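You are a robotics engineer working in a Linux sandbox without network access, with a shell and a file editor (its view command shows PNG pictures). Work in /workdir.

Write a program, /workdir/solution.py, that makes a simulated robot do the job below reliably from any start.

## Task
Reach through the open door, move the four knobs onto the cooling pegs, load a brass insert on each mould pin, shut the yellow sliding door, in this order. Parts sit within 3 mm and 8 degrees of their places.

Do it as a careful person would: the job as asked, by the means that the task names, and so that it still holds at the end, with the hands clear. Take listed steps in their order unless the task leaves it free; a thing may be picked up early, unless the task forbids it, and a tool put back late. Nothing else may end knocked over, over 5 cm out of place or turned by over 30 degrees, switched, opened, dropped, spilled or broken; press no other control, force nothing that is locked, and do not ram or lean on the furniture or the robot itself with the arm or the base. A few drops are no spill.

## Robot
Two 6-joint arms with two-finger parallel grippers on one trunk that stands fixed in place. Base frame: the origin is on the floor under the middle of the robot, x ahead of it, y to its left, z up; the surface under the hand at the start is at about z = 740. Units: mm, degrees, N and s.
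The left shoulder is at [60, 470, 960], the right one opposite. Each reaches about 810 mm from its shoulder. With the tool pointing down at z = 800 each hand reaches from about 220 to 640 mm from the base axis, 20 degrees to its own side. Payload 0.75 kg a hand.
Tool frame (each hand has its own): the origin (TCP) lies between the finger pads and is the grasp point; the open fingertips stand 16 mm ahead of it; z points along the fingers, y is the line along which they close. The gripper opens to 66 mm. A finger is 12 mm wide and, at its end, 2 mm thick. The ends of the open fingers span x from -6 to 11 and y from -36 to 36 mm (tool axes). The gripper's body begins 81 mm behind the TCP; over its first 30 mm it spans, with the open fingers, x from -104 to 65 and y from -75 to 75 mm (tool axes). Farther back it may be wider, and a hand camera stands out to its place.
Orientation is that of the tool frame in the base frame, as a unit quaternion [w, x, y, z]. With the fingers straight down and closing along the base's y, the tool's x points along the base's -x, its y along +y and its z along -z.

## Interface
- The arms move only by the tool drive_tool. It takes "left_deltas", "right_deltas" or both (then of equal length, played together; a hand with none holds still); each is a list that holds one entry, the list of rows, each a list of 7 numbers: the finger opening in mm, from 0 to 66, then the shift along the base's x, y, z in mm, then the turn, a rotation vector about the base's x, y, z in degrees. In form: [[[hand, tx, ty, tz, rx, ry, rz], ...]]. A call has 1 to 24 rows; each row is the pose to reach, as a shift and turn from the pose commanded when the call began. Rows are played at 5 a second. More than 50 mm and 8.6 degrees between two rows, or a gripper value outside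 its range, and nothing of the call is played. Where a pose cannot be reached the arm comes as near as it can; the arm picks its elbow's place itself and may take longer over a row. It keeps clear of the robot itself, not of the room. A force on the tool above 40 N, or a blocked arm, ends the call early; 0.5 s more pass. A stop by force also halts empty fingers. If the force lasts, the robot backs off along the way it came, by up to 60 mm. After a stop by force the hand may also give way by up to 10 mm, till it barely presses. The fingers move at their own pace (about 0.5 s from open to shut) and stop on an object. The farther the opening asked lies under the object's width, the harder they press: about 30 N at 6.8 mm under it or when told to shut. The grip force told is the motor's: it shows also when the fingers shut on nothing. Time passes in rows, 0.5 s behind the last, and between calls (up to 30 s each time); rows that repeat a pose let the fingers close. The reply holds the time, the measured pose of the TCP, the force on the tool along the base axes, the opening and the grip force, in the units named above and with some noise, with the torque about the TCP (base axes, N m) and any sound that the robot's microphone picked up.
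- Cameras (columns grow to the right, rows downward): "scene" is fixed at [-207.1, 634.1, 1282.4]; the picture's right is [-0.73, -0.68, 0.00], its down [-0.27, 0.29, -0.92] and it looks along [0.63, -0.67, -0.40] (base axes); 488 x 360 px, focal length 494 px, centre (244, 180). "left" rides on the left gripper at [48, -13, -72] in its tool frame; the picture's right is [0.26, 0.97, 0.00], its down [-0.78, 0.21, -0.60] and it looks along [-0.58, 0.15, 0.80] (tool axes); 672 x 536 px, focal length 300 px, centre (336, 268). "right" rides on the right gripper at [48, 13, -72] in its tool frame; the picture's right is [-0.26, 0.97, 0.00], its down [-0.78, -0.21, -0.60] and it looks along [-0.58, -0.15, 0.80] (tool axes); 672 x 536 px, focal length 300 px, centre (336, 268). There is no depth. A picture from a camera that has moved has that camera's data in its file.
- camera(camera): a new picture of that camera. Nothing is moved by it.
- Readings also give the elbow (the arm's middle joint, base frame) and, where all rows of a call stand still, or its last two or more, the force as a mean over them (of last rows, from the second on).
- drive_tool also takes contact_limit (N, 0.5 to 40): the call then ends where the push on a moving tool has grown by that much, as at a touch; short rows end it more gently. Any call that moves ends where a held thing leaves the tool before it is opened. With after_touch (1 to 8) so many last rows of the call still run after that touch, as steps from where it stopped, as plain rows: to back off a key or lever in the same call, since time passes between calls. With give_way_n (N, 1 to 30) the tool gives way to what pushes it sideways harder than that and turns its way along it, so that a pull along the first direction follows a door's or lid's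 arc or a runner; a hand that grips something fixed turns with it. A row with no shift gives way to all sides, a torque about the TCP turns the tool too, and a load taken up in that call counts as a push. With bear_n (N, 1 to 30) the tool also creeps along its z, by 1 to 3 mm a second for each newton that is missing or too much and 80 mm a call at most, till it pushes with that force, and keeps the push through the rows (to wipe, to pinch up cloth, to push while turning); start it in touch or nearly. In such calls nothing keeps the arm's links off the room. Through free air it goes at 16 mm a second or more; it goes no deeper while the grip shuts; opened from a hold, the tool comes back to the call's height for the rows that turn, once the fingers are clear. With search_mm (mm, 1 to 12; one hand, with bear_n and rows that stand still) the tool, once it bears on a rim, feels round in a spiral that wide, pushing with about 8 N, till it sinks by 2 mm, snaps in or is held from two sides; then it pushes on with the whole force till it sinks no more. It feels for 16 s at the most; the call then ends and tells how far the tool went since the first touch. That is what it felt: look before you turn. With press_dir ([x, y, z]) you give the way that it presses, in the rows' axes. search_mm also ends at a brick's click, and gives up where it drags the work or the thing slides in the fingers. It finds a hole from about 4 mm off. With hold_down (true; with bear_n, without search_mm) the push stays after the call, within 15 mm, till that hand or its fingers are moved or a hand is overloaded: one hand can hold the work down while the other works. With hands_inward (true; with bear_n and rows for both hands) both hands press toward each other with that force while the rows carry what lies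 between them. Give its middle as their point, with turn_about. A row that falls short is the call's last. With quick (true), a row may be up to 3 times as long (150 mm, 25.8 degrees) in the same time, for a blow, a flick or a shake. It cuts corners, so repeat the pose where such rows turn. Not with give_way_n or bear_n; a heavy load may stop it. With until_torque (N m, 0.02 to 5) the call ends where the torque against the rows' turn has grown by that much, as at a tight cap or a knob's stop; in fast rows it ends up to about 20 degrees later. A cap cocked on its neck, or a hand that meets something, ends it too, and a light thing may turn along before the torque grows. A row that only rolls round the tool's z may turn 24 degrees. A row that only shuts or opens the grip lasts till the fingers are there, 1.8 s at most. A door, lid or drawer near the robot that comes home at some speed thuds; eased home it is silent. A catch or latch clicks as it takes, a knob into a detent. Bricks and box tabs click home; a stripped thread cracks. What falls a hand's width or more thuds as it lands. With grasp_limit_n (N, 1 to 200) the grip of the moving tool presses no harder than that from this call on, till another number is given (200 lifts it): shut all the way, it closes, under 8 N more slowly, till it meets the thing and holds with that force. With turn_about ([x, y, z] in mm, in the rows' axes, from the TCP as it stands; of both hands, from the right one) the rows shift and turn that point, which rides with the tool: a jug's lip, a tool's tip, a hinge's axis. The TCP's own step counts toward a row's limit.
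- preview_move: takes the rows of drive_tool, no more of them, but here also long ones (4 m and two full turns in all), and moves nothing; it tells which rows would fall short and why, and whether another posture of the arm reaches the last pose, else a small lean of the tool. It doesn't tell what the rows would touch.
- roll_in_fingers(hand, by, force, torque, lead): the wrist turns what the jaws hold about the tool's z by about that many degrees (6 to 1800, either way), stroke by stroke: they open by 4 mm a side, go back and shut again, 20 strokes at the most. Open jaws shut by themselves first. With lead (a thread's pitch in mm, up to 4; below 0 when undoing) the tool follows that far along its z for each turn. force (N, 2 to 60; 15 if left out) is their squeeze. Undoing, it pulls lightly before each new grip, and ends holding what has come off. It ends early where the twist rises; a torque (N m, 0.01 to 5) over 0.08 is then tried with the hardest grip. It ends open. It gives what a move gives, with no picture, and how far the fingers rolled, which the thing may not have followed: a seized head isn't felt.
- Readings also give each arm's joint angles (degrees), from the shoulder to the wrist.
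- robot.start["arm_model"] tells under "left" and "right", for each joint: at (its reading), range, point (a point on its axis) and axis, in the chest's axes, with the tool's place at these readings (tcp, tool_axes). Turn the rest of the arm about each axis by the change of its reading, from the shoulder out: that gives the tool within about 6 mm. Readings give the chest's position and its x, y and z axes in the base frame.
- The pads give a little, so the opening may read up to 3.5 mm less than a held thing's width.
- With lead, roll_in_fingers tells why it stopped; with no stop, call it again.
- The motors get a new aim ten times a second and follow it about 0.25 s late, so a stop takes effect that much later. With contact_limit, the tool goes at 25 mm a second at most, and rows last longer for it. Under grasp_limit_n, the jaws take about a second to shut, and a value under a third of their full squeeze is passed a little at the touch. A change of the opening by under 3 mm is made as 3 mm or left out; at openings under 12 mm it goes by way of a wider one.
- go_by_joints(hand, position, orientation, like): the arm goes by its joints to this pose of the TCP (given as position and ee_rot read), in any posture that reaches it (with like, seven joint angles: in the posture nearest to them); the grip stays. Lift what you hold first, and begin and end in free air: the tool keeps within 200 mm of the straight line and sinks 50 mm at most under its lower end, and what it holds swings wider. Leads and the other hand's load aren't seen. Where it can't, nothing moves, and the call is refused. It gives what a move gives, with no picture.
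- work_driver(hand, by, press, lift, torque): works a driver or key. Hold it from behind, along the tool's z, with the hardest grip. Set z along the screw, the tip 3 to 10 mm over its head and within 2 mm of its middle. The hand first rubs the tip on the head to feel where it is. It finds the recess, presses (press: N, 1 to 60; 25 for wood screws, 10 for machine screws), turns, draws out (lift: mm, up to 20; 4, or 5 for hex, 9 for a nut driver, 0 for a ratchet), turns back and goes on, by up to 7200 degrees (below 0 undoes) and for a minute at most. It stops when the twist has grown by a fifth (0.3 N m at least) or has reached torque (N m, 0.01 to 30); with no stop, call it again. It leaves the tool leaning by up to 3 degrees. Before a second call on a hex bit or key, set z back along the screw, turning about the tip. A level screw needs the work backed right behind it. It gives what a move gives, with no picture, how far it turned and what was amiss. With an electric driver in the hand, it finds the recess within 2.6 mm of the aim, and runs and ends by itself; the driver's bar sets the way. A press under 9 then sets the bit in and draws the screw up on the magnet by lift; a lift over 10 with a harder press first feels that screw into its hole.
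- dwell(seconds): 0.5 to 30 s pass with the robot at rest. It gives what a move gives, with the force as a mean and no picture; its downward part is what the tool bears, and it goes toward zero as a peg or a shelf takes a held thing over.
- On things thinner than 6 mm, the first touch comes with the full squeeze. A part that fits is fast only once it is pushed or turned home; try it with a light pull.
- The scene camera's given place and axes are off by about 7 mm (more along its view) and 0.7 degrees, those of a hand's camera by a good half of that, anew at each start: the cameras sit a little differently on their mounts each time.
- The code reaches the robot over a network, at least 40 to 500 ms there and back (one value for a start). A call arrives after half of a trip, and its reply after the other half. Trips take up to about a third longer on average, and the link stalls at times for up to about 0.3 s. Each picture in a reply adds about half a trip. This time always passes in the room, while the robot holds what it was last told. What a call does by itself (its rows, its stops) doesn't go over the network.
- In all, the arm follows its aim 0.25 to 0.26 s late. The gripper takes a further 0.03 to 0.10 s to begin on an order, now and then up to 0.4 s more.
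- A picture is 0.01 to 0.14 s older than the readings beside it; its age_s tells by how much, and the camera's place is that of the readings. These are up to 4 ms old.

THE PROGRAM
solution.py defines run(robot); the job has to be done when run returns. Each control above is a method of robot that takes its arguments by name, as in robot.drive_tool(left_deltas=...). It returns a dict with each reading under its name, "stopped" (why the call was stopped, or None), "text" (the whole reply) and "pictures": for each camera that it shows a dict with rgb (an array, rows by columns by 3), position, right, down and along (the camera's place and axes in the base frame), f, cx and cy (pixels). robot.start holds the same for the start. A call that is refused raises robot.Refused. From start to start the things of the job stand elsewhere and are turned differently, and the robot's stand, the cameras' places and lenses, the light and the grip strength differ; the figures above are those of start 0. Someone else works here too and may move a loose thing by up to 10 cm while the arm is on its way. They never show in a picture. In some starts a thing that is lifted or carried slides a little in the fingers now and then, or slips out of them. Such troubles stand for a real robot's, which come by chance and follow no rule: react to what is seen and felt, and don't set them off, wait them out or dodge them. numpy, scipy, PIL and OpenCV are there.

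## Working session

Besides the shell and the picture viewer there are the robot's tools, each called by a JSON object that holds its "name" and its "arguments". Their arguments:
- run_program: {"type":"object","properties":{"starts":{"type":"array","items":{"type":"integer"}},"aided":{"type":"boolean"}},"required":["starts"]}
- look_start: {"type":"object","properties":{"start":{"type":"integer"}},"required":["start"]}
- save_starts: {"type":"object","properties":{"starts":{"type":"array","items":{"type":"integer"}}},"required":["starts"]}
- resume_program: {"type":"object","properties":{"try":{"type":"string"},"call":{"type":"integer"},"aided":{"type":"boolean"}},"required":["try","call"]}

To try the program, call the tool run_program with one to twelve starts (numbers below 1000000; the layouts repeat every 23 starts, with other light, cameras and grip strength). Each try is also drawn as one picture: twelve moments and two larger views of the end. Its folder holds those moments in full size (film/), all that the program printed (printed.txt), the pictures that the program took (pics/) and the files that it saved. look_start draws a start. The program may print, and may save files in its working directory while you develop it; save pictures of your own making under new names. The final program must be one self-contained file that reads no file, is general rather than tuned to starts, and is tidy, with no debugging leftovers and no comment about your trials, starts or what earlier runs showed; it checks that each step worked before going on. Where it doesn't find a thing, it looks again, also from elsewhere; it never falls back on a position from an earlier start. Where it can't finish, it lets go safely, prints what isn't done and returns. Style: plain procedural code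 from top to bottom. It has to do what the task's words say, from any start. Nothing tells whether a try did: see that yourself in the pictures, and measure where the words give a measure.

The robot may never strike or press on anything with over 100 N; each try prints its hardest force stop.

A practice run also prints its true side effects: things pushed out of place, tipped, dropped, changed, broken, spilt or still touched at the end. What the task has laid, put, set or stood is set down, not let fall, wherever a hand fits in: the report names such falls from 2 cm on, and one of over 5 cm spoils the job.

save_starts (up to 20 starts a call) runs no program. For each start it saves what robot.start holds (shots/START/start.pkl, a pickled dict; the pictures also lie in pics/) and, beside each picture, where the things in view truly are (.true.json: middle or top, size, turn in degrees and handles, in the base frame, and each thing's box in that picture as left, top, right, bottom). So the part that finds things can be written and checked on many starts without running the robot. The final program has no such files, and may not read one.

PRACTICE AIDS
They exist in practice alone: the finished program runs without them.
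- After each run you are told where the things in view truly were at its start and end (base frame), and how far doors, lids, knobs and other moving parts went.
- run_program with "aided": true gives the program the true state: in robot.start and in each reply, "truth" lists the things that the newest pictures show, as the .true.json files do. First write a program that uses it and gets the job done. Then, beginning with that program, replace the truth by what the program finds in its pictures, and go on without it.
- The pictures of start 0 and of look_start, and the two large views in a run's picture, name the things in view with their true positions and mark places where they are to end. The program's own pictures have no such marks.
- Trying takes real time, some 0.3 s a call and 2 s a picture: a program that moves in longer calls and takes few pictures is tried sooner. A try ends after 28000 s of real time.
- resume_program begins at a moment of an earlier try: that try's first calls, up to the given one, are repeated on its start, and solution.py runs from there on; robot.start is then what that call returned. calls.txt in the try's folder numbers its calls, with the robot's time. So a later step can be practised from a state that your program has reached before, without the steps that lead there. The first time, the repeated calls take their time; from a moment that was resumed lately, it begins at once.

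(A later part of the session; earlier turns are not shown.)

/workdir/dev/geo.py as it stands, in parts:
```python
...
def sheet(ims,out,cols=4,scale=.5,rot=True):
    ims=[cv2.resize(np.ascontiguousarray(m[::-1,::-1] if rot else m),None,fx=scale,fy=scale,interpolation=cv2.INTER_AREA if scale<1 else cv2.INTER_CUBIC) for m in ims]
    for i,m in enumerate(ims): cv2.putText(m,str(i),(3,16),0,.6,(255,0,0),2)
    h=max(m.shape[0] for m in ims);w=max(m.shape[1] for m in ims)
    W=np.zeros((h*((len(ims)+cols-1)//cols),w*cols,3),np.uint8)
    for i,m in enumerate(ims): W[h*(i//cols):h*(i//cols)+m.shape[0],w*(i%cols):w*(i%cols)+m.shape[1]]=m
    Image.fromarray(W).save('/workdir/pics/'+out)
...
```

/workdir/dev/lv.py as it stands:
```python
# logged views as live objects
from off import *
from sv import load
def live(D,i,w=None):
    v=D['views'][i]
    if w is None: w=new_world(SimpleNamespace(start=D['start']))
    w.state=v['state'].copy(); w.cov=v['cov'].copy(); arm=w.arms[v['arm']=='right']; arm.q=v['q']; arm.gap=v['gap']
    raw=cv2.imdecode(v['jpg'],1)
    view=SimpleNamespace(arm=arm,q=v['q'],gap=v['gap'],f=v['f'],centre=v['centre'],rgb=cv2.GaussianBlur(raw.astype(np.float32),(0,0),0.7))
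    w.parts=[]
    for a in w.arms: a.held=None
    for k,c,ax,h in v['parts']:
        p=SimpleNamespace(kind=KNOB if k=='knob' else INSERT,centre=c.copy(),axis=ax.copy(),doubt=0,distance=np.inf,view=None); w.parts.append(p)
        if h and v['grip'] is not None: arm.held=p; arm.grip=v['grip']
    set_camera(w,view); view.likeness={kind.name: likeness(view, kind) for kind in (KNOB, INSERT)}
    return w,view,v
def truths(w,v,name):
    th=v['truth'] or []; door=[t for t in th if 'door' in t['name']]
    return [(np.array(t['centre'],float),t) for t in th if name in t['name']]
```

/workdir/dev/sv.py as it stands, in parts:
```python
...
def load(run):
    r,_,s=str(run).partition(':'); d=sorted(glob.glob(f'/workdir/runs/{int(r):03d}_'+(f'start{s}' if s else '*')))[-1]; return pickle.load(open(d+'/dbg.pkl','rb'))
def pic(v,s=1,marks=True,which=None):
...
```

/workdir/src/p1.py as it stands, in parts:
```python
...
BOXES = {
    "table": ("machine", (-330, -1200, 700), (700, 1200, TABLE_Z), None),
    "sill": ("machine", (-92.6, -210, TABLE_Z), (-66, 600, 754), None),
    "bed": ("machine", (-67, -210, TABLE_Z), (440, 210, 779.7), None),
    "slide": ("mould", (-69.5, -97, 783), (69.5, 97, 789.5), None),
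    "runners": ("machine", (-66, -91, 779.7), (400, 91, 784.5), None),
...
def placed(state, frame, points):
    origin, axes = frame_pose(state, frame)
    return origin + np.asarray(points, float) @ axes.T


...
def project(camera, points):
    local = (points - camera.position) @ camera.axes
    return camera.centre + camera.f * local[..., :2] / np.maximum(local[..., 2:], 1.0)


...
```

{"name": "run_program", "arguments": {"starts": [5,7,10,17,21], "aided": true}}

```text
start 5: the program ran to its end; ended at 228 s after 102 calls; force stops 1, the hardest at 40 N; side effects: none; picture: runs/019_start5/film.png
truly, at the start (base frame, mm): fluted knob middle [483.0, -66.0, 849.0], turned -90.0 degrees; brass insert middle [310.0, 208.0, 749.0], turned -126.0 degrees; fluted knob middle [483.0, -153.0, 849.0], turned -90.0 degrees; brass insert middle [325.0, -71.0, 749.0], turned 147.0 degrees; fluted knob middle [549.0, -85.0, 849.0], turned -101.0 degrees; brass insert middle [363.0, -13.0, 747.0], turned -90.0 degrees; fluted knob middle [567.0, -153.0, 849.0], turned -90.0 degrees; yellow sliding door middle [444.0, 273.0, 1003.0], slid to 395.0 (shut 0.0, open 395.0)
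truly, at the end (base frame, mm): fluted knob middle [483.0, -66.0, 849.0], turned -90.0 degrees; brass insert middle [310.0, 208.0, 749.0], turned -126.0 degrees; fluted knob middle [483.0, -153.0, 849.0], turned -90.0 degrees; brass insert middle [325.0, -71.0, 749.0], turned 147.0 degrees; fluted knob middle [549.0, -85.0, 849.0], turned -101.0 degrees; brass insert middle [363.0, -13.0, 747.0], turned -90.0 degrees; fluted knob middle [567.0, -153.0, 849.0], turned -90.0 degrees; brass insert middle [468.0, 113.0, 749.0], turned 25.0 degrees; yellow sliding door middle [444.0, -122.0, 1003.0], slid to -0.0 (shut 0.0, open 395.0); leaflet middle [577.0, -575.0, 873.0], turned -89.0 degrees
truly, parts that move: yellow sliding door slides from 0 (shut) to 395 (open) mm: 395 at the start, -0 to 395 on the way, -0 at the end
[6] view 0 left 106/181 43/55 39/39 112/116 123/158 K0 I3
[6] view 1 right 182/301 91/128 182/184 101/107 46/46 K1 I3
[6] view 2 left 33/67 63/93 0/0 114/116 135/138 K2 I3
[6] view 3 right 37/75 140/173 184/184 0/0 0/0 K2 I3
[11] view 4 right 170/254 132/185 0/0 0/0 21/39 K4 I3
[15] view 5 left 0/1 0/0 0/0 86/89 60/71 K4 I3
[19] view 6 left 147/274 72/79 13/13 108/111 61/61 K4 I3
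[25] view 7 right 186/265 55/64 8/8 22/25 79/89 K4 I3
[28] view 8 right 41/64 0/0 90/90 0/0 0/0 K4 I3
[31] view 9 left 0/0 0/0 0/0 0/0 58/59 K4 I3
[34] view 10 right 0/0 0/0 33/33 0/0 0/0 K4 I3
[38] view 11 right 160/187 49/58 0/0 0/0 56/60 K4 I3
[41] view 12 right 72/119 15/15 55/55 0/0 0/0 K4 I3
[44] view 13 right 78/120 33/41 0/0 0/0 0/0 K4 I3
[46] view 14 right 39/65 21/21 0/0 132/144 156/169 K4 I3
[48] view 15 right 173/274 128/150 159/163 0/0 32/32 K4 I3
not all inserts were found
TRUTH open [-212.2  317.9  749. ] 0
TRUTH open [-197.2   38.9  749. ] 0
TRUTH open [-159.2   96.9  747. ] 90
TRUTH open [-54.2 222.9 749. ] 0
[51] view 16 right 33/46 73/79 0/0 0/0 95/95 K4 I3
[69]    heard: click
[72]    stopped in row 4 (right hand): the force on the tool passed its limit at 40 N (the readings are from after the stop); the commanded pose is now the measured one
Setback: the right arm was stopped: stopped in row 4 (right hand): the force on the tool passed its limit at 40 N (the readings are from after the stop); the commanded pose is now the measured one.
[80] view 17 right 57/58 0/0 2/2 0/0 88/92 K4 I3
[94] view 18 right 68/71 0/0 44/44 0/0 93/93 K4 I3
[98] view 19 left 63/111 1/2 0/0 15/28 9/17 K4 I4
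inspect (-40, 260, 740) True
[100] view 20 left 111/128 0/0 0/0 0/0 7/11 K4 I4
inspect (-20, 400, 740) True
[102] view 21 left 105/116 0/0 0/0 0/0 0/0 K4 I4
inspect (60, 300, 740) True
PART [-200.6   39.4  749. ] [-0. -0.  1.]
PART [-160.8   96.8  747.8] [ 1. -0.  0.]
PART [-214.5  319.6  749. ] [ 0. -0.  1.]
PART [-55.5 221.6 749. ] [-0.  0.  1.]
real 86 cpu 16

start 7: the program ran to its end; ended at 237 s after 94 calls; force stops 0; side effects: none; picture: runs/019_start7/film.png
truly, at the start (base frame, mm): fluted knob middle [451.0, -43.0, 849.0], turned -88.0 degrees; brass insert middle [324.0, 37.0, 749.0], turned 90.0 degrees; fluted knob middle [433.0, -104.0, 849.0], turned -90.0 degrees; fluted knob middle [517.0, -17.0, 849.0], turned -90.0 degrees; brass insert middle [392.0, 111.0, 763.0], turned -8.0 degrees; fluted knob middle [517.0, -104.0, 849.0], turned -90.0 degrees; brass insert middle [340.0, -134.0, 749.0], turned 50.0 degrees; yellow sliding door middle [394.0, 323.0, 1003.0], slid to 395.0 (shut 0.0, open 395.0)
truly, at the end (base frame, mm): fluted knob middle [451.0, -43.0, 849.0], turned -88.0 degrees; brass insert middle [324.0, 37.0, 749.0], turned 90.0 degrees; fluted knob middle [433.0, -104.0, 849.0], turned -90.0 degrees; brass insert middle [443.0, 186.0, 749.0], turned 116.0 degrees; fluted knob middle [517.0, -17.0, 849.0], turned -90.0 degrees; brass insert middle [391.0, -267.0, 763.0], turned -22.0 degrees; fluted knob middle [517.0, -104.0, 849.0], turned -90.0 degrees; brass insert middle [340.0, -134.0, 749.0], turned 50.0 degrees; yellow sliding door middle [394.0, -72.0, 1003.0], slid to -0.0 (shut 0.0, open 395.0); leaflet middle [485.0, -544.0, 873.0], turned -92.0 degrees
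truly, parts that move: yellow sliding door slides from 0 (shut) to 395 (open) mm: 395 at the start, -0 to 395 on the way, -0 at the end
[6] view 0 left 101/194 105/141 12/12 97/127 121/147 K0 I3
[6] view 1 right 210/265 104/148 181/181 14/21 6/6 K1 I3
[6] view 2 left 34/74 98/117 0/0 116/116 168/190 K1 I3
[6] view 3 right 153/182 106/144 181/181 0/0 0/0 K2 I3
[10] view 4 right 186/260 147/193 0/0 0/0 23/42 K4 I3
[15] view 5 left 18/33 0/0 0/0 34/34 79/83 K4 I3
[18] view 6 left 112/166 32/40 172/184 72/72 18/18 K4 I3
[20] view 7 left 207/264 106/117 64/64 0/0 0/0 K4 I3
[24] view 8 right 111/173 5/8 92/94 0/0 0/0 K4 I3
[27] view 9 left 0/0 0/0 0/0 0/0 51/51 K4 I3
[30] view 10 right 0/0 0/0 24/24 0/0 0/0 K4 I3
[34] view 11 right 93/112 63/65 0/0 1/5 28/32 K4 I3
[37] view 12 right 41/123 11/11 62/63 0/0 0/0 K4 I3
[39] view 13 right 106/148 15/18 0/0 0/0 0/0 K4 I3
[41] view 14 right 61/68 0/0 0/0 96/108 90/95 K4 I3
[43] view 15 right 186/282 67/92 129/132 97/116 132/152 K4 I3
not all inserts were found
TRUTH open [-154.7  100.7  749. ] 0
TRUTH open [-86.7 174.7 763. ] 0
TRUTH open [-138.7  -70.3  749. ] 0
[46] view 16 right 144/201 12/17 0/0 0/0 53/117 K4 I3
[66] view 17 right 111/184 0/0 46/46 0/0 90/95 K4 I4
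[68] view 18 right 82/98 0/0 0/0 0/0 89/90 K4 I4
[78]    heard: click
[87] view 19 right 57/70 0/0 45/45 0/0 96/96 K4 I5
[90] view 20 left 166/227 1/2 0/0 0/0 35/48 K4 I6
inspect (-40, 260, 740) True
[92] view 21 left 87/94 0/0 0/0 0/0 0/0 K4 I6
inspect (-20, 400, 740) True
[94] view 22 left 102/119 0/0 0/0 0/0 0/0 K4 I6
inspect (60, 300, 740) True
TRUTH shut [ -88.4 -184.1  763. ] 0
TRUTH shut [ -87.4 -203.1  763. ] 0
TRUTH shut [-35.4 249.9 749. ] 0
PART [-136.2  -72.6  749. ] [-0.  0.  1.]
PART [-151.3   99.   749. ] [-0.  0.  1.]
PART [-81.6 171.4 763. ] [-0. -0.  1.]
PART [ -86. -187.  763.] [-0. -0.  1.]
PART [ -85.9 -206.6  763. ] [-0.  0.  1.]
PART [-28.7 244.7 749. ] [-0.  0.  1.]
real 96 cpu 16

start 10: the program ran to its end; ended at 232 s after 97 calls; force stops 0; side effects: none; picture: runs/019_start10/film.png
truly, at the start (base frame, mm): fluted knob middle [433.0, -17.0, 849.0], turned -90.0 degrees; fluted knob middle [433.0, -104.0, 849.0], turned -90.0 degrees; fluted knob middle [517.0, -17.0, 849.0], turned -90.0 degrees; brass insert middle [341.0, -119.0, 749.0], turned -131.0 degrees; fluted knob middle [495.0, -78.0, 849.0], turned -97.0 degrees; brass insert middle [281.0, -63.0, 749.0], turned -117.0 degrees; yellow sliding door middle [394.0, 323.0, 1003.0], slid to 395.0 (shut 0.0, open 395.0)
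truly, at the end (base frame, mm): fluted knob middle [433.0, -17.0, 849.0], turned -90.0 degrees; fluted knob middle [433.0, -104.0, 849.0], turned -90.0 degrees; fluted knob middle [517.0, -17.0, 849.0], turned -90.0 degrees; fluted knob middle [495.0, -78.0, 849.0], turned -97.0 degrees; yellow sliding door middle [394.0, -72.0, 1003.0], slid to -0.0 (shut 0.0, open 395.0); leaflet middle [541.0, -524.0, 873.0], turned -76.0 degrees
truly, parts that move: yellow sliding door slides from 0 (shut) to 395 (open) mm: 395 at the start, -0 to 395 on the way, -0 at the end
t: [24.6, 41.8]
[46] view 15 right 198/295 93/111 129/132 96/113 132/153 K4 I2
not all inserts were found
TRUTH open [-140.3  -58.   749. ] 0
TRUTH open [-200.3   -2.   749. ] 0
TRUTH open [-65.3 268.  749. ] 0
[47]    head pan, tilt: [24.6, 41.8]
[48]    head pan, tilt: [24.6, 41.8]
[49] view 16 right 76/131 10/10 0/0 0/0 60/114 K4 I2
[50]    head pan, tilt: [24.6, 41.8]
[51]    head pan, tilt: [24.6, 41.8]
[52]    head pan, tilt: [24.6, 41.8]
[53]    head pan, tilt: [24.6, 41.8]
[54]    head pan, tilt: [24.6, 41.8]
[55]    head pan, tilt: [24.6, 41.8]
[56]    head pan, tilt: [24.6, 41.8]
[57]    head pan, tilt: [24.6, 41.8]
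[58]    head pan, tilt: [24.6, 41.8]
[59]    head pan, tilt: [24.6, 41.8]
[60]    head pan, tilt: [24.6, 41.8]
[61]    head pan, tilt: [24.6, 41.8]
[62]    head pan, tilt: [24.6, 41.8]
[63]    head pan, tilt: [24.6, 41.8]
[64]    head pan, tilt: [24.6, 41.8]
[65]    head pan, tilt: [24.6, 41.8]
[66]    head pan, tilt: [24.6, 41.8]
[67]    head pan, tilt: [24.6, 41.8]
[68]    head pan, tilt: [24.6, 41.8]
[69] view 17 right 130/172 0/0 44/44 0/0 92/92 K4 I2
[70]    head pan, tilt: [24.6, 41.8]
[71] view 18 right 83/108 0/0 0/0 0/0 89/91 K4 I2
[72]    head pan, tilt: [24.6, 41.8]
[73]    head pan, tilt: [24.6, 41.8]
[74]    head pan, tilt: [24.6, 41.8]
[75]    head pan, tilt: [24.6, 41.8]
[76]    head pan, tilt: [24.6, 41.8]
[77]    head pan, tilt: [24.6, 41.8]
[78]    head pan, tilt: [24.6, 41.8]
[79]    head pan, tilt: [24.6, 41.8]
[80]    head pan, tilt: [24.6, 41.8]
[81]    head pan, tilt: [24.6, 41.8] | heard: click
[82]    head pan, tilt: [24.6, 41.8]
[83]    head pan, tilt: [24.6, 41.8]
[84]    head pan, tilt: [24.6, 41.8]
[85]    head pan, tilt: [24.6, 41.8]
[86]    head pan, tilt: [24.6, 41.8]
[87]    head pan, tilt: [24.6, 41.8]
[88]    head pan, tilt: [24.6, 41.8]
[89]    head pan, tilt: [24.6, 41.8]
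[90] view 19 right 70/71 0/0 43/43 0/0 97/97 K4 I2
[91]    head pan, tilt: [24.6, 41.8]
[92]    head pan, tilt: [24.6, 41.8]
[93] view 20 left 162/227 2/2 0/0 0/0 39/52 K4 I4
inspect (-40, 260, 740) True
[94]    head pan, tilt: [24.6, 41.8]
[95] view 21 left 65/93 0/0 0/0 0/0 0/0 K4 I4
inspect (-20, 400, 740) True
[96]    head pan, tilt: [24.6, 41.8]
[97] view 22 left 83/117 0/0 0/0 0/0 0/0 K4 I4
inspect (60, 300, 740) True
TRUTH shut [-55.6 222.1 749. ] 0
PART [-134.1  -59.5  749. ] [-0.  0.  1.]
PART [-194.4   -3.5  749. ] [-0.  0.  1.]
PART [-49.2 220.9 749. ] [-0.  0.  1.]
PART [-58.1 265.8 749. ] [-0.  0.  1.]
real 92 cpu 16

start 17: the program ran to its end; ended at 260 s after 106 calls; force stops 0; side effects: none; picture: runs/019_start17/film.png
truly, at the start (base frame, mm): fluted knob middle [458.0, 8.0, 849.0], turned -90.0 degrees; brass insert middle [398.0, 130.0, 763.0], turned -13.0 degrees; fluted knob middle [433.0, -54.0, 849.0], turned -90.0 degrees; fluted knob middle [517.0, 33.0, 849.0], turned -90.0 degrees; brass insert middle [301.0, -32.0, 747.0], turned -6.0 degrees; fluted knob middle [517.0, -54.0, 849.0], turned -90.0 degrees; brass insert middle [350.0, -60.0, 749.0], turned -87.0 degrees; yellow sliding door middle [394.0, 373.0, 1003.0], slid to 395.0 (shut 0.0, open 395.0); leaflet middle [526.0, -446.0, 873.0], turned -90.0 degrees
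truly, at the end (base frame, mm): fluted knob middle [458.0, 8.0, 849.0], turned -90.0 degrees; brass insert middle [397.0, -217.0, 763.0], turned -22.0 degrees; fluted knob middle [433.0, -54.0, 849.0], turned -90.0 degrees; brass insert middle [472.0, 213.0, 749.0], turned 39.0 degrees; fluted knob middle [517.0, 33.0, 849.0], turned -90.0 degrees; brass insert middle [301.0, -32.0, 747.0], turned -6.0 degrees; fluted knob middle [517.0, -54.0, 849.0], turned -90.0 degrees; brass insert middle [350.0, -60.0, 749.0], turned -87.0 degrees; yellow sliding door middle [394.0, -22.0, 1003.0], slid to -0.0 (shut 0.0, open 395.0); leaflet middle [526.0, -446.0, 873.0], turned -90.0 degrees
truly, parts that move: yellow sliding door slides from 0 (shut) to 395 (open) mm: 395 at the start, -0 to 395 on the way, -0 at the end
[6] view 0 left 150/291 114/145 56/59 116/116 157/160 K1 I3
[6] view 1 right 143/236 61/84 178/178 5/17 0/0 K1 I3
[6] view 2 left 55/148 150/181 0/0 108/108 202/212 K2 I3
[6] view 3 right 32/61 61/94 175/175 0/0 0/0 K3 I3
[12] view 4 left 152/292 114/145 56/59 116/116 156/159 K1 I3
[12] view 5 right 143/236 59/84 177/178 6/17 0/0 K1 I3
[12] view 6 left 54/148 151/181 0/0 108/108 202/212 K2 I3
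[12] view 7 right 32/60 63/95 175/175 0/0 0/0 K3 I3
[12] view 8 left 114/223 58/73 83/85 116/116 120/128 K3 I3
[12] view 9 right 92/151 1/1 175/175 57/60 0/0 K3 I3
[16] view 10 right 174/256 144/178 0/0 0/0 40/59 K4 I3
[21] view 11 left 15/27 0/0 0/0 25/25 67/68 K4 I3
[24] view 12 left 158/272 109/124 8/8 111/111 32/58 K4 I3
[26] view 13 left 213/266 83/96 49/49 0/0 0/0 K4 I3
[31] view 14 right 105/177 4/7 95/96 0/0 0/0 K4 I3
[34] view 15 left 0/0 0/0 0/0 0/0 51/51 K4 I3
[37] view 16 right 0/0 0/0 26/26 0/0 0/0 K4 I3
[43] view 17 left 74/127 11/13 0/0 40/55 19/34 K4 I3
[52] view 18 right 91/132 9/13 53/55 0/0 0/0 K4 I3
[54] view 19 right 127/156 14/23 0/0 0/0 0/0 K4 I3
[60] view 20 left 190/253 91/125 157/169 147/148 20/20 K4 I3
[65] view 21 right 173/266 84/107 128/132 121/142 118/127 K4 I3
not all inserts were found
TRUTH open [-78.2 136.8 763. ] 0
TRUTH open [-175.2  -25.2  747. ] 90
TRUTH open [-126.2  -53.2  749. ] 0
[69] view 22 left 141/163 127/168 0/0 0/0 86/90 K4 I3
[88]    heard: click
[98] view 23 right 65/68 0/0 45/45 0/0 89/89 K4 I4
[102] view 24 left 63/129 10/17 0/0 22/24 1/23 K4 I5
inspect (-40, 260, 740) True
[104] view 25 left 80/96 0/0 0/0 0/0 0/0 K4 I5
inspect (-20, 400, 740) True
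[106] view 26 left 109/120 0/0 0/0 0/0 0/0 K4 I5
inspect (60, 300, 740) True
TRUTH shut [ -79.1 -210.1  763. ] 0
TRUTH shut [ -4.1 219.9 749. ] 0
PART [-125.  -51.  749.] [-0.  0.  1.]
PART [-78.  139.4 763. ] [-0. -0.  1.]
PART [-174.3  -22.9  747.8] [ 0.1  1.  -0. ]
PART [ -77.9 -207.1  763. ] [-0. -0.  1.]
PART [ -2.2 217.6 749. ] [-0.  0.  1.]
real 112 cpu 27

start 21: the program ran to its end; ended at 254 s after 92 calls; force stops 0; side effects: none; picture: runs/019_start21/film.png
truly, at the start (base frame, mm): fluted knob middle [452.0, 15.0, 849.0], turned -89.0 degrees; brass insert middle [284.0, 321.0, 749.0], turned 73.0 degrees; fluted knob middle [433.0, -54.0, 849.0], turned -90.0 degrees; fluted knob middle [517.0, 33.0, 849.0], turned -90.0 degrees; brass insert middle [330.0, 296.0, 749.0], turned 18.0 degrees; fluted knob middle [517.0, -54.0, 849.0], turned -90.0 degrees; brass insert middle [357.0, -76.0, 749.0], turned 84.0 degrees; yellow sliding door middle [394.0, 373.0, 1003.0], slid to 395.0 (shut 0.0, open 395.0); leaflet middle [435.0, -473.0, 873.0], turned -98.0 degrees
truly, at the end (base frame, mm): fluted knob middle [452.0, 15.0, 849.0], turned -89.0 degrees; fluted knob middle [433.0, -54.0, 849.0], turned -90.0 degrees; fluted knob middle [517.0, 33.0, 849.0], turned -90.0 degrees; fluted knob middle [517.0, -54.0, 849.0], turned -90.0 degrees; yellow sliding door middle [394.0, -22.0, 1003.0], slid to -0.0 (shut 0.0, open 395.0); leaflet middle [435.0, -473.0, 873.0], turned -98.0 degrees
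truly, parts that move: yellow sliding door slides from 0 (shut) to 395 (open) mm: 395 at the start, -0 to 395 on the way, -0 at the end
 head pan, tilt: [20.2, 45.9]
[42]    head pan, tilt: [20.2, 45.9]
[43] view 12 right 86/130 14/18 59/59 0/0 0/0 K4 I3
[44]    head pan, tilt: [20.2, 45.9]
[45] view 13 right 102/130 20/22 0/0 0/0 0/0 K4 I3
[46]    head pan, tilt: [20.2, 45.9]
[47] view 14 right 34/50 0/0 0/0 134/143 96/111 K4 I3
[48]    head pan, tilt: [20.2, 45.9]
[49]    head pan, tilt: [20.2, 45.9]
[50] view 15 right 192/299 90/119 132/135 68/78 96/117 K4 I3
not all inserts were found
TRUTH open [-189.6  329.   749. ] 0
TRUTH open [-143.6  304.   749. ] 0
TRUTH open [-116.6  -68.   749. ] 0
[51]    head pan, tilt: [20.2, 45.9]
[52]    head pan, tilt: [20.2, 45.9]
[53]    head pan, tilt: [20.2, 45.9]
[54] view 16 left 155/174 127/164 0/0 0/0 88/91 K4 I3
[55]    head pan, tilt: [20.2, 45.9]
[56]    head pan, tilt: [20.2, 45.9]
[57]    head pan, tilt: [20.2, 45.9]
[58]    head pan, tilt: [20.2, 45.9]
[59]    head pan, tilt: [20.2, 45.9]
[60]    head pan, tilt: [20.2, 45.9]
[61]    head pan, tilt: [20.2, 45.9]
[62]    head pan, tilt: [20.2, 45.9]
[63]    head pan, tilt: [20.2, 45.9]
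[64]    head pan, tilt: [20.2, 45.9]
[65]    head pan, tilt: [20.2, 45.9]
[66]    head pan, tilt: [20.2, 45.9]
[67]    head pan, tilt: [20.2, 45.9]
[68]    head pan, tilt: [20.2, 45.9]
[69]    head pan, tilt: [20.2, 45.9]
[70]    head pan, tilt: [20.2, 45.9]
[71]    head pan, tilt: [20.2, 45.9]
[72]    head pan, tilt: [20.2, 45.9]
[73]    head pan, tilt: [20.2, 45.9] | heard: click
[74]    head pan, tilt: [20.2, 45.9]
[75]    head pan, tilt: [20.2, 45.9]
[76]    head pan, tilt: [20.2, 45.9]
[77]    head pan, tilt: [20.2, 45.9]
[78]    head pan, tilt: [20.2, 45.9]
[79]    head pan, tilt: [20.2, 45.9]
[80]    head pan, tilt: [20.2, 45.9]
[81]    head pan, tilt: [20.2, 45.9]
[82]    head pan, tilt: [20.2, 45.9]
[83]    head pan, tilt: [20.2, 45.9]
[84] view 17 right 65/71 0/0 49/49 0/0 88/88 K4 I3
[85]    head pan, tilt: [20.2, 45.9]
[86]    head pan, tilt: [20.2, 45.9]
[87]    head pan, tilt: [20.2, 45.9]
[88] view 18 left 70/118 1/3 0/0 21/23 6/14 K4 I4
inspect (-40, 260, 740) True
[89]    head pan, tilt: [20.2, 45.9]
[90] view 19 left 77/94 0/0 0/0 0/0 0/0 K4 I4
inspect (-20, 400, 740) True
[91]    head pan, tilt: [20.2, 45.9]
[92] view 20 left 104/118 0/0 0/0 0/0 0/0 K4 I4
inspect (60, 300, 740) True
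TRUTH shut [-38.3 218.  749. ] 0
PART [-118.3  -65.   749. ] [-0. -0.  1.]
PART [-145.1  308.4  749. ] [-0. -0.  1.]
PART [-191.7  333.2  749. ] [-0. -0.  1.]
PART [-39.5 213.4 749. ] [-0.  0.  1.]
real 94 cpu 16
```

```bash
cd /workdir/dev; python3 - <<'E'
from sv import *
ims=[]
for s,i in ((5,19),(7,20),(10,20),(17,24),(21,18),(5,21)):
    D=load(f'19:{s}'); ims.append(pic(D['views'][i],marks=True))
sheet(ims,'sv.png',cols=3,scale=1)
E
```

```text
(no output)
```

View /workdir/pics/sv.png

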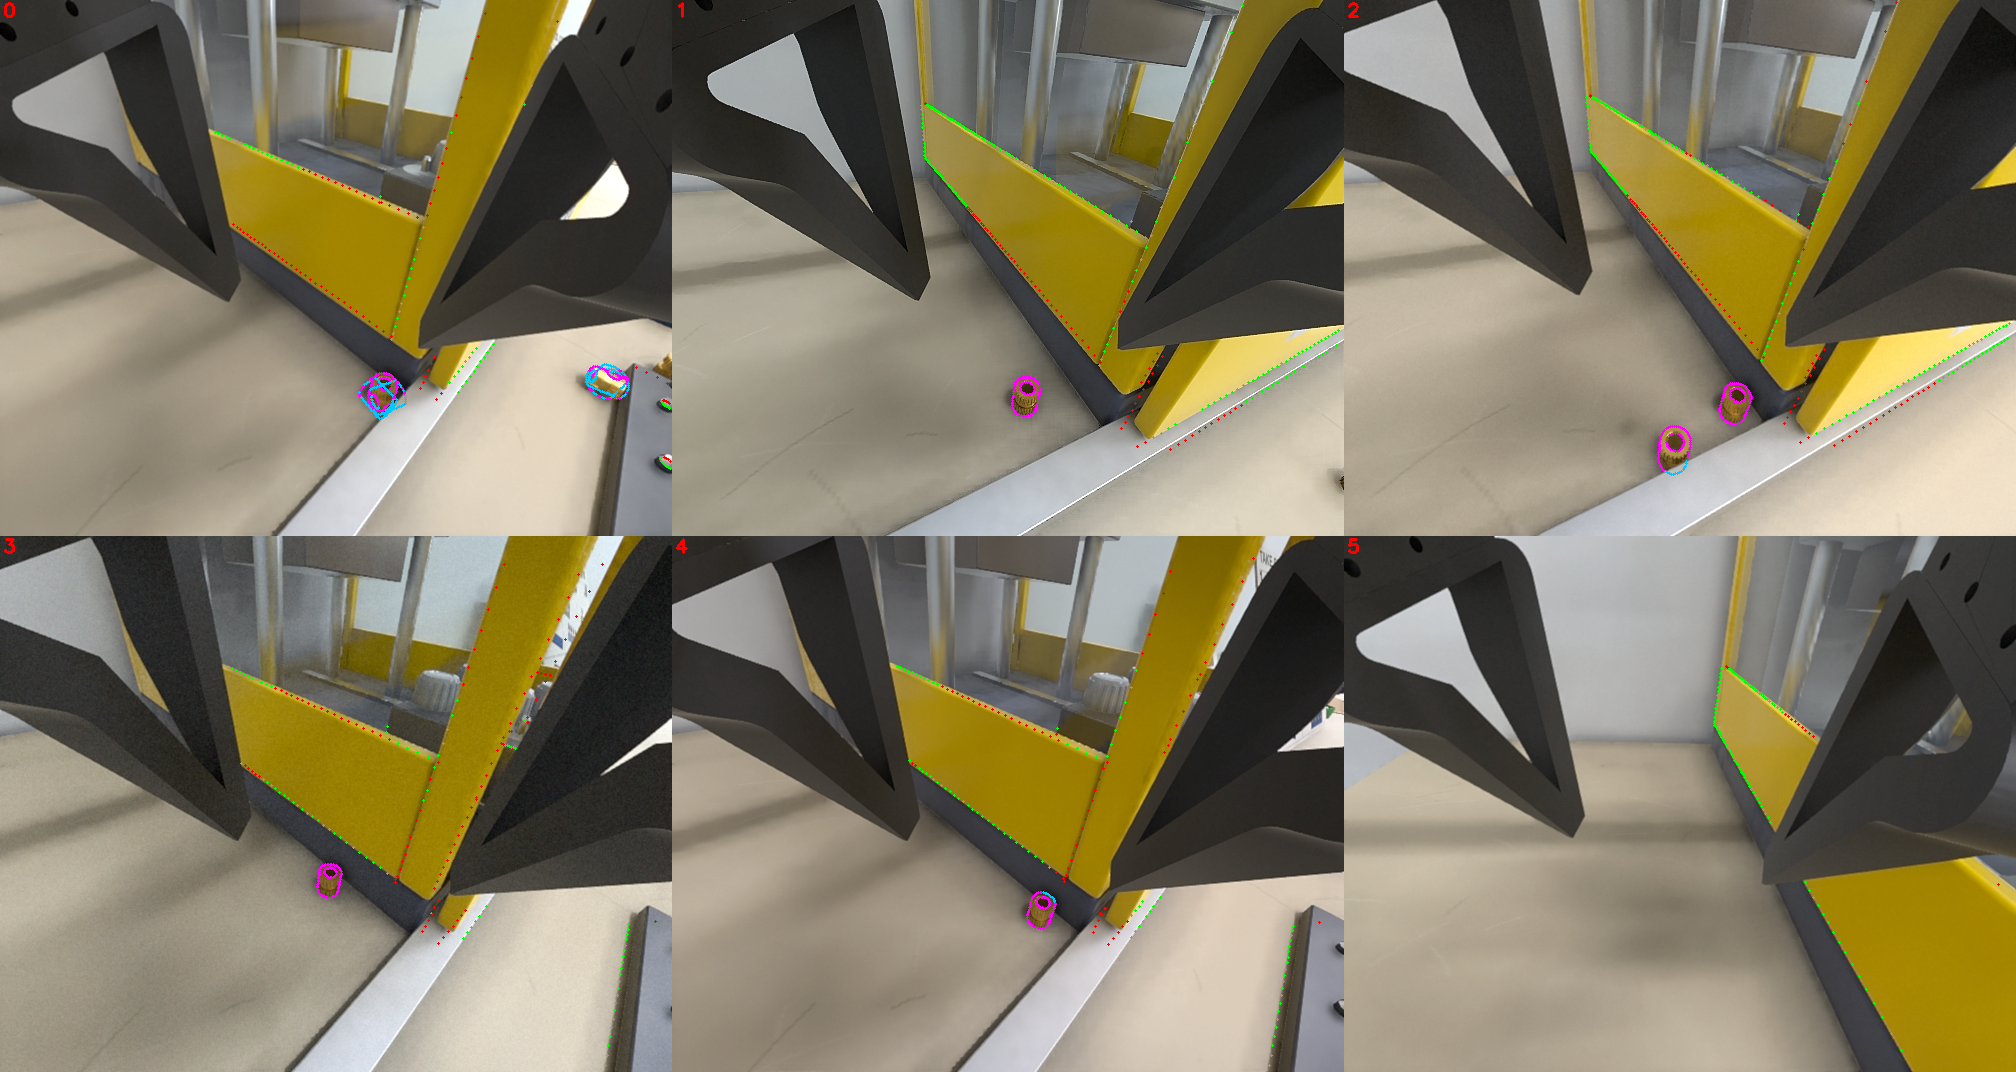

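```bash
cd /workdir/dev; cat off.py geo.py | head -90; cat > t40.py <<'E'
from lv import *
from geo import sheet
import itertools
def wire(im,view,w,frame,low,high,s,col):
    c=np.array([low,high],float)
    for k,a,b in itertools.product(range(3),(0,1),(0,1)):
        i,j=(k+1)%3,(k+2)%3; e=c.copy(); e[:,i],e[:,j]=c[a,i],c[b,j]
        P=placed(w.state,frame,np.linspace(e[0],e[1],int(np.linalg.norm(e[1]-e[0])/2)+2))
        ok=(P-view.camera.position)@view.camera.axes[:,2]>20
        for p in project(view.camera,P[ok])*s: 
            if 0<=p[0]<im.shape[1] and 0<=p[1]<im.shape[0]: im[int(p[1]),int(p[0])]=col; im[int(p[1])-1,int(p[0])]=col
if __name__=='__main__':
    ims=[]
    for st,i in ((5,19),(7,20),(10,20),(17,24),(21,18),(7,21)):
        D=load(f'19:{st}'); w,view,v=live(D,i); s=4
        im=cv2.resize(np.clip(255*(cv2.imdecode(v['jpg'],1)/255)**.6,0,255).astype(np.uint8),None,fx=s,fy=s,interpolation=cv2.INTER_CUBIC)
        for n,col in (('sill',(255,0,0)),('bed',(0,255,0)),('left post',(0,0,255)),('door',(255,0,255)),('left panel',(0,255,255))):
            wire(im,view,w,*BOXES[n][:3],s,col)
        c=(project(view.camera,placed(w.state,'machine',(-62,215,765)))*s).astype(int)
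        x,y=max(c[0]-330,0),max(c[1]-270,0)
        ims.append(np.ascontiguousarray(im[y:y+540,x:x+660])); print(st,w.state[24:].round(1))
    sheet(ims,'sv.png',cols=3,scale=1)
E
python3 t40.py
```

```text
import sys,pickle,time,json,glob
import numpy as np
from geo import sheet,draw,pics,Image,cv2
from types import SimpleNamespace
for f in sorted(glob.glob('/workdir/src/p[0-9].py')): exec(compile(open(f).read(),f,'exec'))
np.set_printoptions(precision=2,suppress=True,linewidth=170)
def start(s): return pickle.load(open(f'/workdir/shots/{s}/start.pkl','rb'))
def truth(s):
    th={}
    for c in ['scene','left','right']:
        for t in json.load(open(f'/workdir/shots/{s}/pics/000_{c}.true.json'))['things']: th[(t['name'],tuple(t['centre']))]=t
    return list(th.values())
def show(view,s=1):
    im=cv2.resize(np.clip(255*(view.rgb/255)**.75,0,255).astype(np.uint8),None,fx=s,fy=s,interpolation=cv2.INTER_CUBIC)
    if hasattr(view,'free'):
        cs,_=cv2.findContours(view.free,cv2.RETR_LIST,cv2.CHAIN_APPROX_NONE)
        for c in cs: draw(im,c[::3,0]+.5,(0,200,255),s)
    if hasattr(view,'debug'):
        px,ed,fo,no=view.debug[:4]; ok=fo&(abs(((px-ed)*no).sum(1))<1.5)
        for p,o in zip(px*s,ok): cv2.circle(im,(int(p[0]),int(p[1])),1,(0,255,0) if o else (255,0,0),-1)
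    return im
import numpy as np, json, cv2, pickle
from scipy.spatial.transform import Rotation as Rot
from scipy.optimize import least_squares
from PIL import Image
np.set_printoptions(precision=2,suppress=True,linewidth=160)
def load(f):
    j=json.load(open(f+'.json')); 
    R=np.column_stack([j['right'],j['down'],j['along']]); u,_,v=np.linalg.svd(R); R=u@v
    return dict(R=R,p=np.array(j['position']),f=j['f'],c=np.array([j['cx'],j['cy']]),rgb=np.array(Image.open(f+'.png').convert('RGB')))
def proj(c,P):
    q=(np.asarray(P,float)-c['p'])@c['R']; return q[...,:2]/q[...,2:]*c['f']+c['c']
def ray(c,uv):
    uv=np.asarray(uv,float); d=np.concatenate([(uv-c['c'])/c['f'],np.ones(uv.shape[:-1]+(1,))],-1); return d@c['R'].T
def onpl(c,uv,val,ax=2):
    d=ray(c,uv); return c['p']+d*((val-c['p'][ax])/d[...,ax:ax+1])
def pert(c,x):
    d=dict(c); d['p']=c['p']+x[:3]; d['R']=Rot.from_rotvec(x[3:],degrees=True).as_matrix()@c['R']; return d
def up(uv): return np.array([672,536])-np.array(uv,float)
def cam(p):
    R=np.column_stack([p['right'],p['down'],p['along']]); u,_,v=np.linalg.svd(R)
    return dict(R=u@v,p=np.array(p['position'],float),f=p['f'],c=np.array([p['cx'],p['cy']],float),rgb=np.array(p['rgb']))
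def pics(run): return [e for e in pickle.load(open(f'/workdir/runs/{run}/log.pkl','rb')) if e['kind']=='pic']
def sheet(ims,out,cols=4,scale=.5,rot=True):
    ims=[cv2.resize(np.ascontiguousarray(m[::-1,::-1] if rot else m),None,fx=scale,fy=scale,interpolation=cv2.INTER_AREA if scale<1 else cv2.INTER_CUBIC) for m in ims]
    for i,m in enumerate(ims): cv2.putText(m,str(i),(3,16),0,.6,(255,0,0),2)
    h=max(m.shape[0] for m in ims);w=max(m.shape[1] for m in ims)
    W=np.zeros((h*((len(ims)+cols-1)//cols),w*cols,3),np.uint8)
    for i,m in enumerate(ims): W[h*(i//cols):h*(i//cols)+m.shape[0],w*(i%cols):w*(i%cols)+m.shape[1]]=m
    Image.fromarray(W).save('/workdir/pics/'+out)
def segs(c,minlen=25):
    g=cv2.cvtColor(c['rgb'],cv2.COLOR_RGB2GRAY); g=(255*(g/255.)**.6).astype(np.uint8)
    L=cv2.createLineSegmentDetector().detect(g)[0].reshape(-1,2,2).astype(float)+0.5
    return L[np.linalg.norm(L[:,0]-L[:,1],axis=1)>minlen]
def manh(c):
    L=segs(c); ln=np.linalg.norm(L[:,0]-L[:,1],axis=1)
    d=ray(c,L); n=np.cross(d[:,0],d[:,1]); n/=np.linalg.norm(n,axis=1)[:,None]
    rng=np.random.default_rng(0); W=rng.uniform(-6,6,(20000,3)); Rs=Rot.from_rotvec(W,degrees=True).as_matrix()
    e=np.abs(np.einsum('kij,nj->kni',Rs,n)).min(2); sc=(np.exp(-(e/0.008)**2)*ln).sum(1); w=W[sc.argmax()]
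    for s in [.008,.004,.003]:
        w=least_squares(lambda w:np.abs(Rot.from_rotvec(w,degrees=True).apply(n)).min(1)*np.minimum(ln,120)/60,w,loss='cauchy',f_scale=s).x
    return w
ANG=np.linspace(0,2*np.pi,48,endpoint=False)
def rings(prof,c0,axis=(0,0,1)):
    a=np.array(axis,float); e1=np.cross(a,[0.3,0.9,0.1]); e1/=np.linalg.norm(e1); e2=np.cross(a,e1)
    circ=np.outer(np.cos(ANG),e1)+np.outer(np.sin(ANG),e2)
    return np.concatenate([c0+a*z+circ*r for r,z in prof])
def outline(c,P,step=3):
    uv=proj(c,P); i=cv2.convexHull(uv.astype(np.float32),returnPoints=False)[:,0]; i=np.r_[i,i[0]]
    s=np.r_[0,np.cumsum(np.linalg.norm(np.diff(uv[i],axis=0),axis=1))]; t=np.arange(0,s[-1],step)
    Q=np.column_stack([np.interp(t,s,P[i,k]) for k in range(3)]); q=proj(c,Q); d=np.roll(q,-1,0)-np.roll(q,1,0)
    n=np.column_stack([d[:,1],-d[:,0]]); n/=np.linalg.norm(n,axis=1)[:,None]
    return Q,n*np.sign(((q-q.mean(0))*n).sum())
def samp(F,uv):
    sh=uv.shape[:-1]; uv=(uv.reshape(len(uv),-1,2)-0.5).astype(np.float32)
    v=cv2.remap(F,uv[...,0],uv[...,1],cv2.INTER_LINEAR,borderMode=cv2.BORDER_REPLICATE); return v.reshape(sh+F.shape[2:])
def draw(im,uv,col=(255,0,255),s=1):
    for u in uv*s:
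        if 0<=u[0]<im.shape[1] and 0<=u[1]<im.shape[0]: im[int(u[1]),int(u[0])]=col
5 [ 522.1 -110.2   -0.4    0.4   -0.5    0.1   -0.7   -0.6    0.1    0.3    0.     0.2   -0.4 -395.8   -0.1]
7 [ 478.6  -64.    -0.6   -0.2   -0.1    0.    -0.8   -0.4    0.    -0.7    0.5    0.1   -0.9 -396.    -0.2]
10 [ 481.2  -60.7   -0.1    0.1   -0.4   -0.    -0.3   -0.5    0.1   -0.     0.6    0.2   -0.3 -396.1   -0.1]
17 [ 476.1   -6.8   -0.1    0.3   -0.6   -0.     0.2   -0.5   -0.     0.8   -0.5    0.    -0.3 -396.5   -0.2]
21 [ 473.4   -7.9   -0.2   -0.    -0.3    0.1   -0.5    0.1    0.1    1.     1.5    0.2   -0.2 -396.2   -0. ]
7 [ 478.5  -64.    -0.6   -0.2   -0.1    0.    -0.8   -0.4    0.    -0.7    0.5    0.1   -0.9 -396.    -0.2]
```

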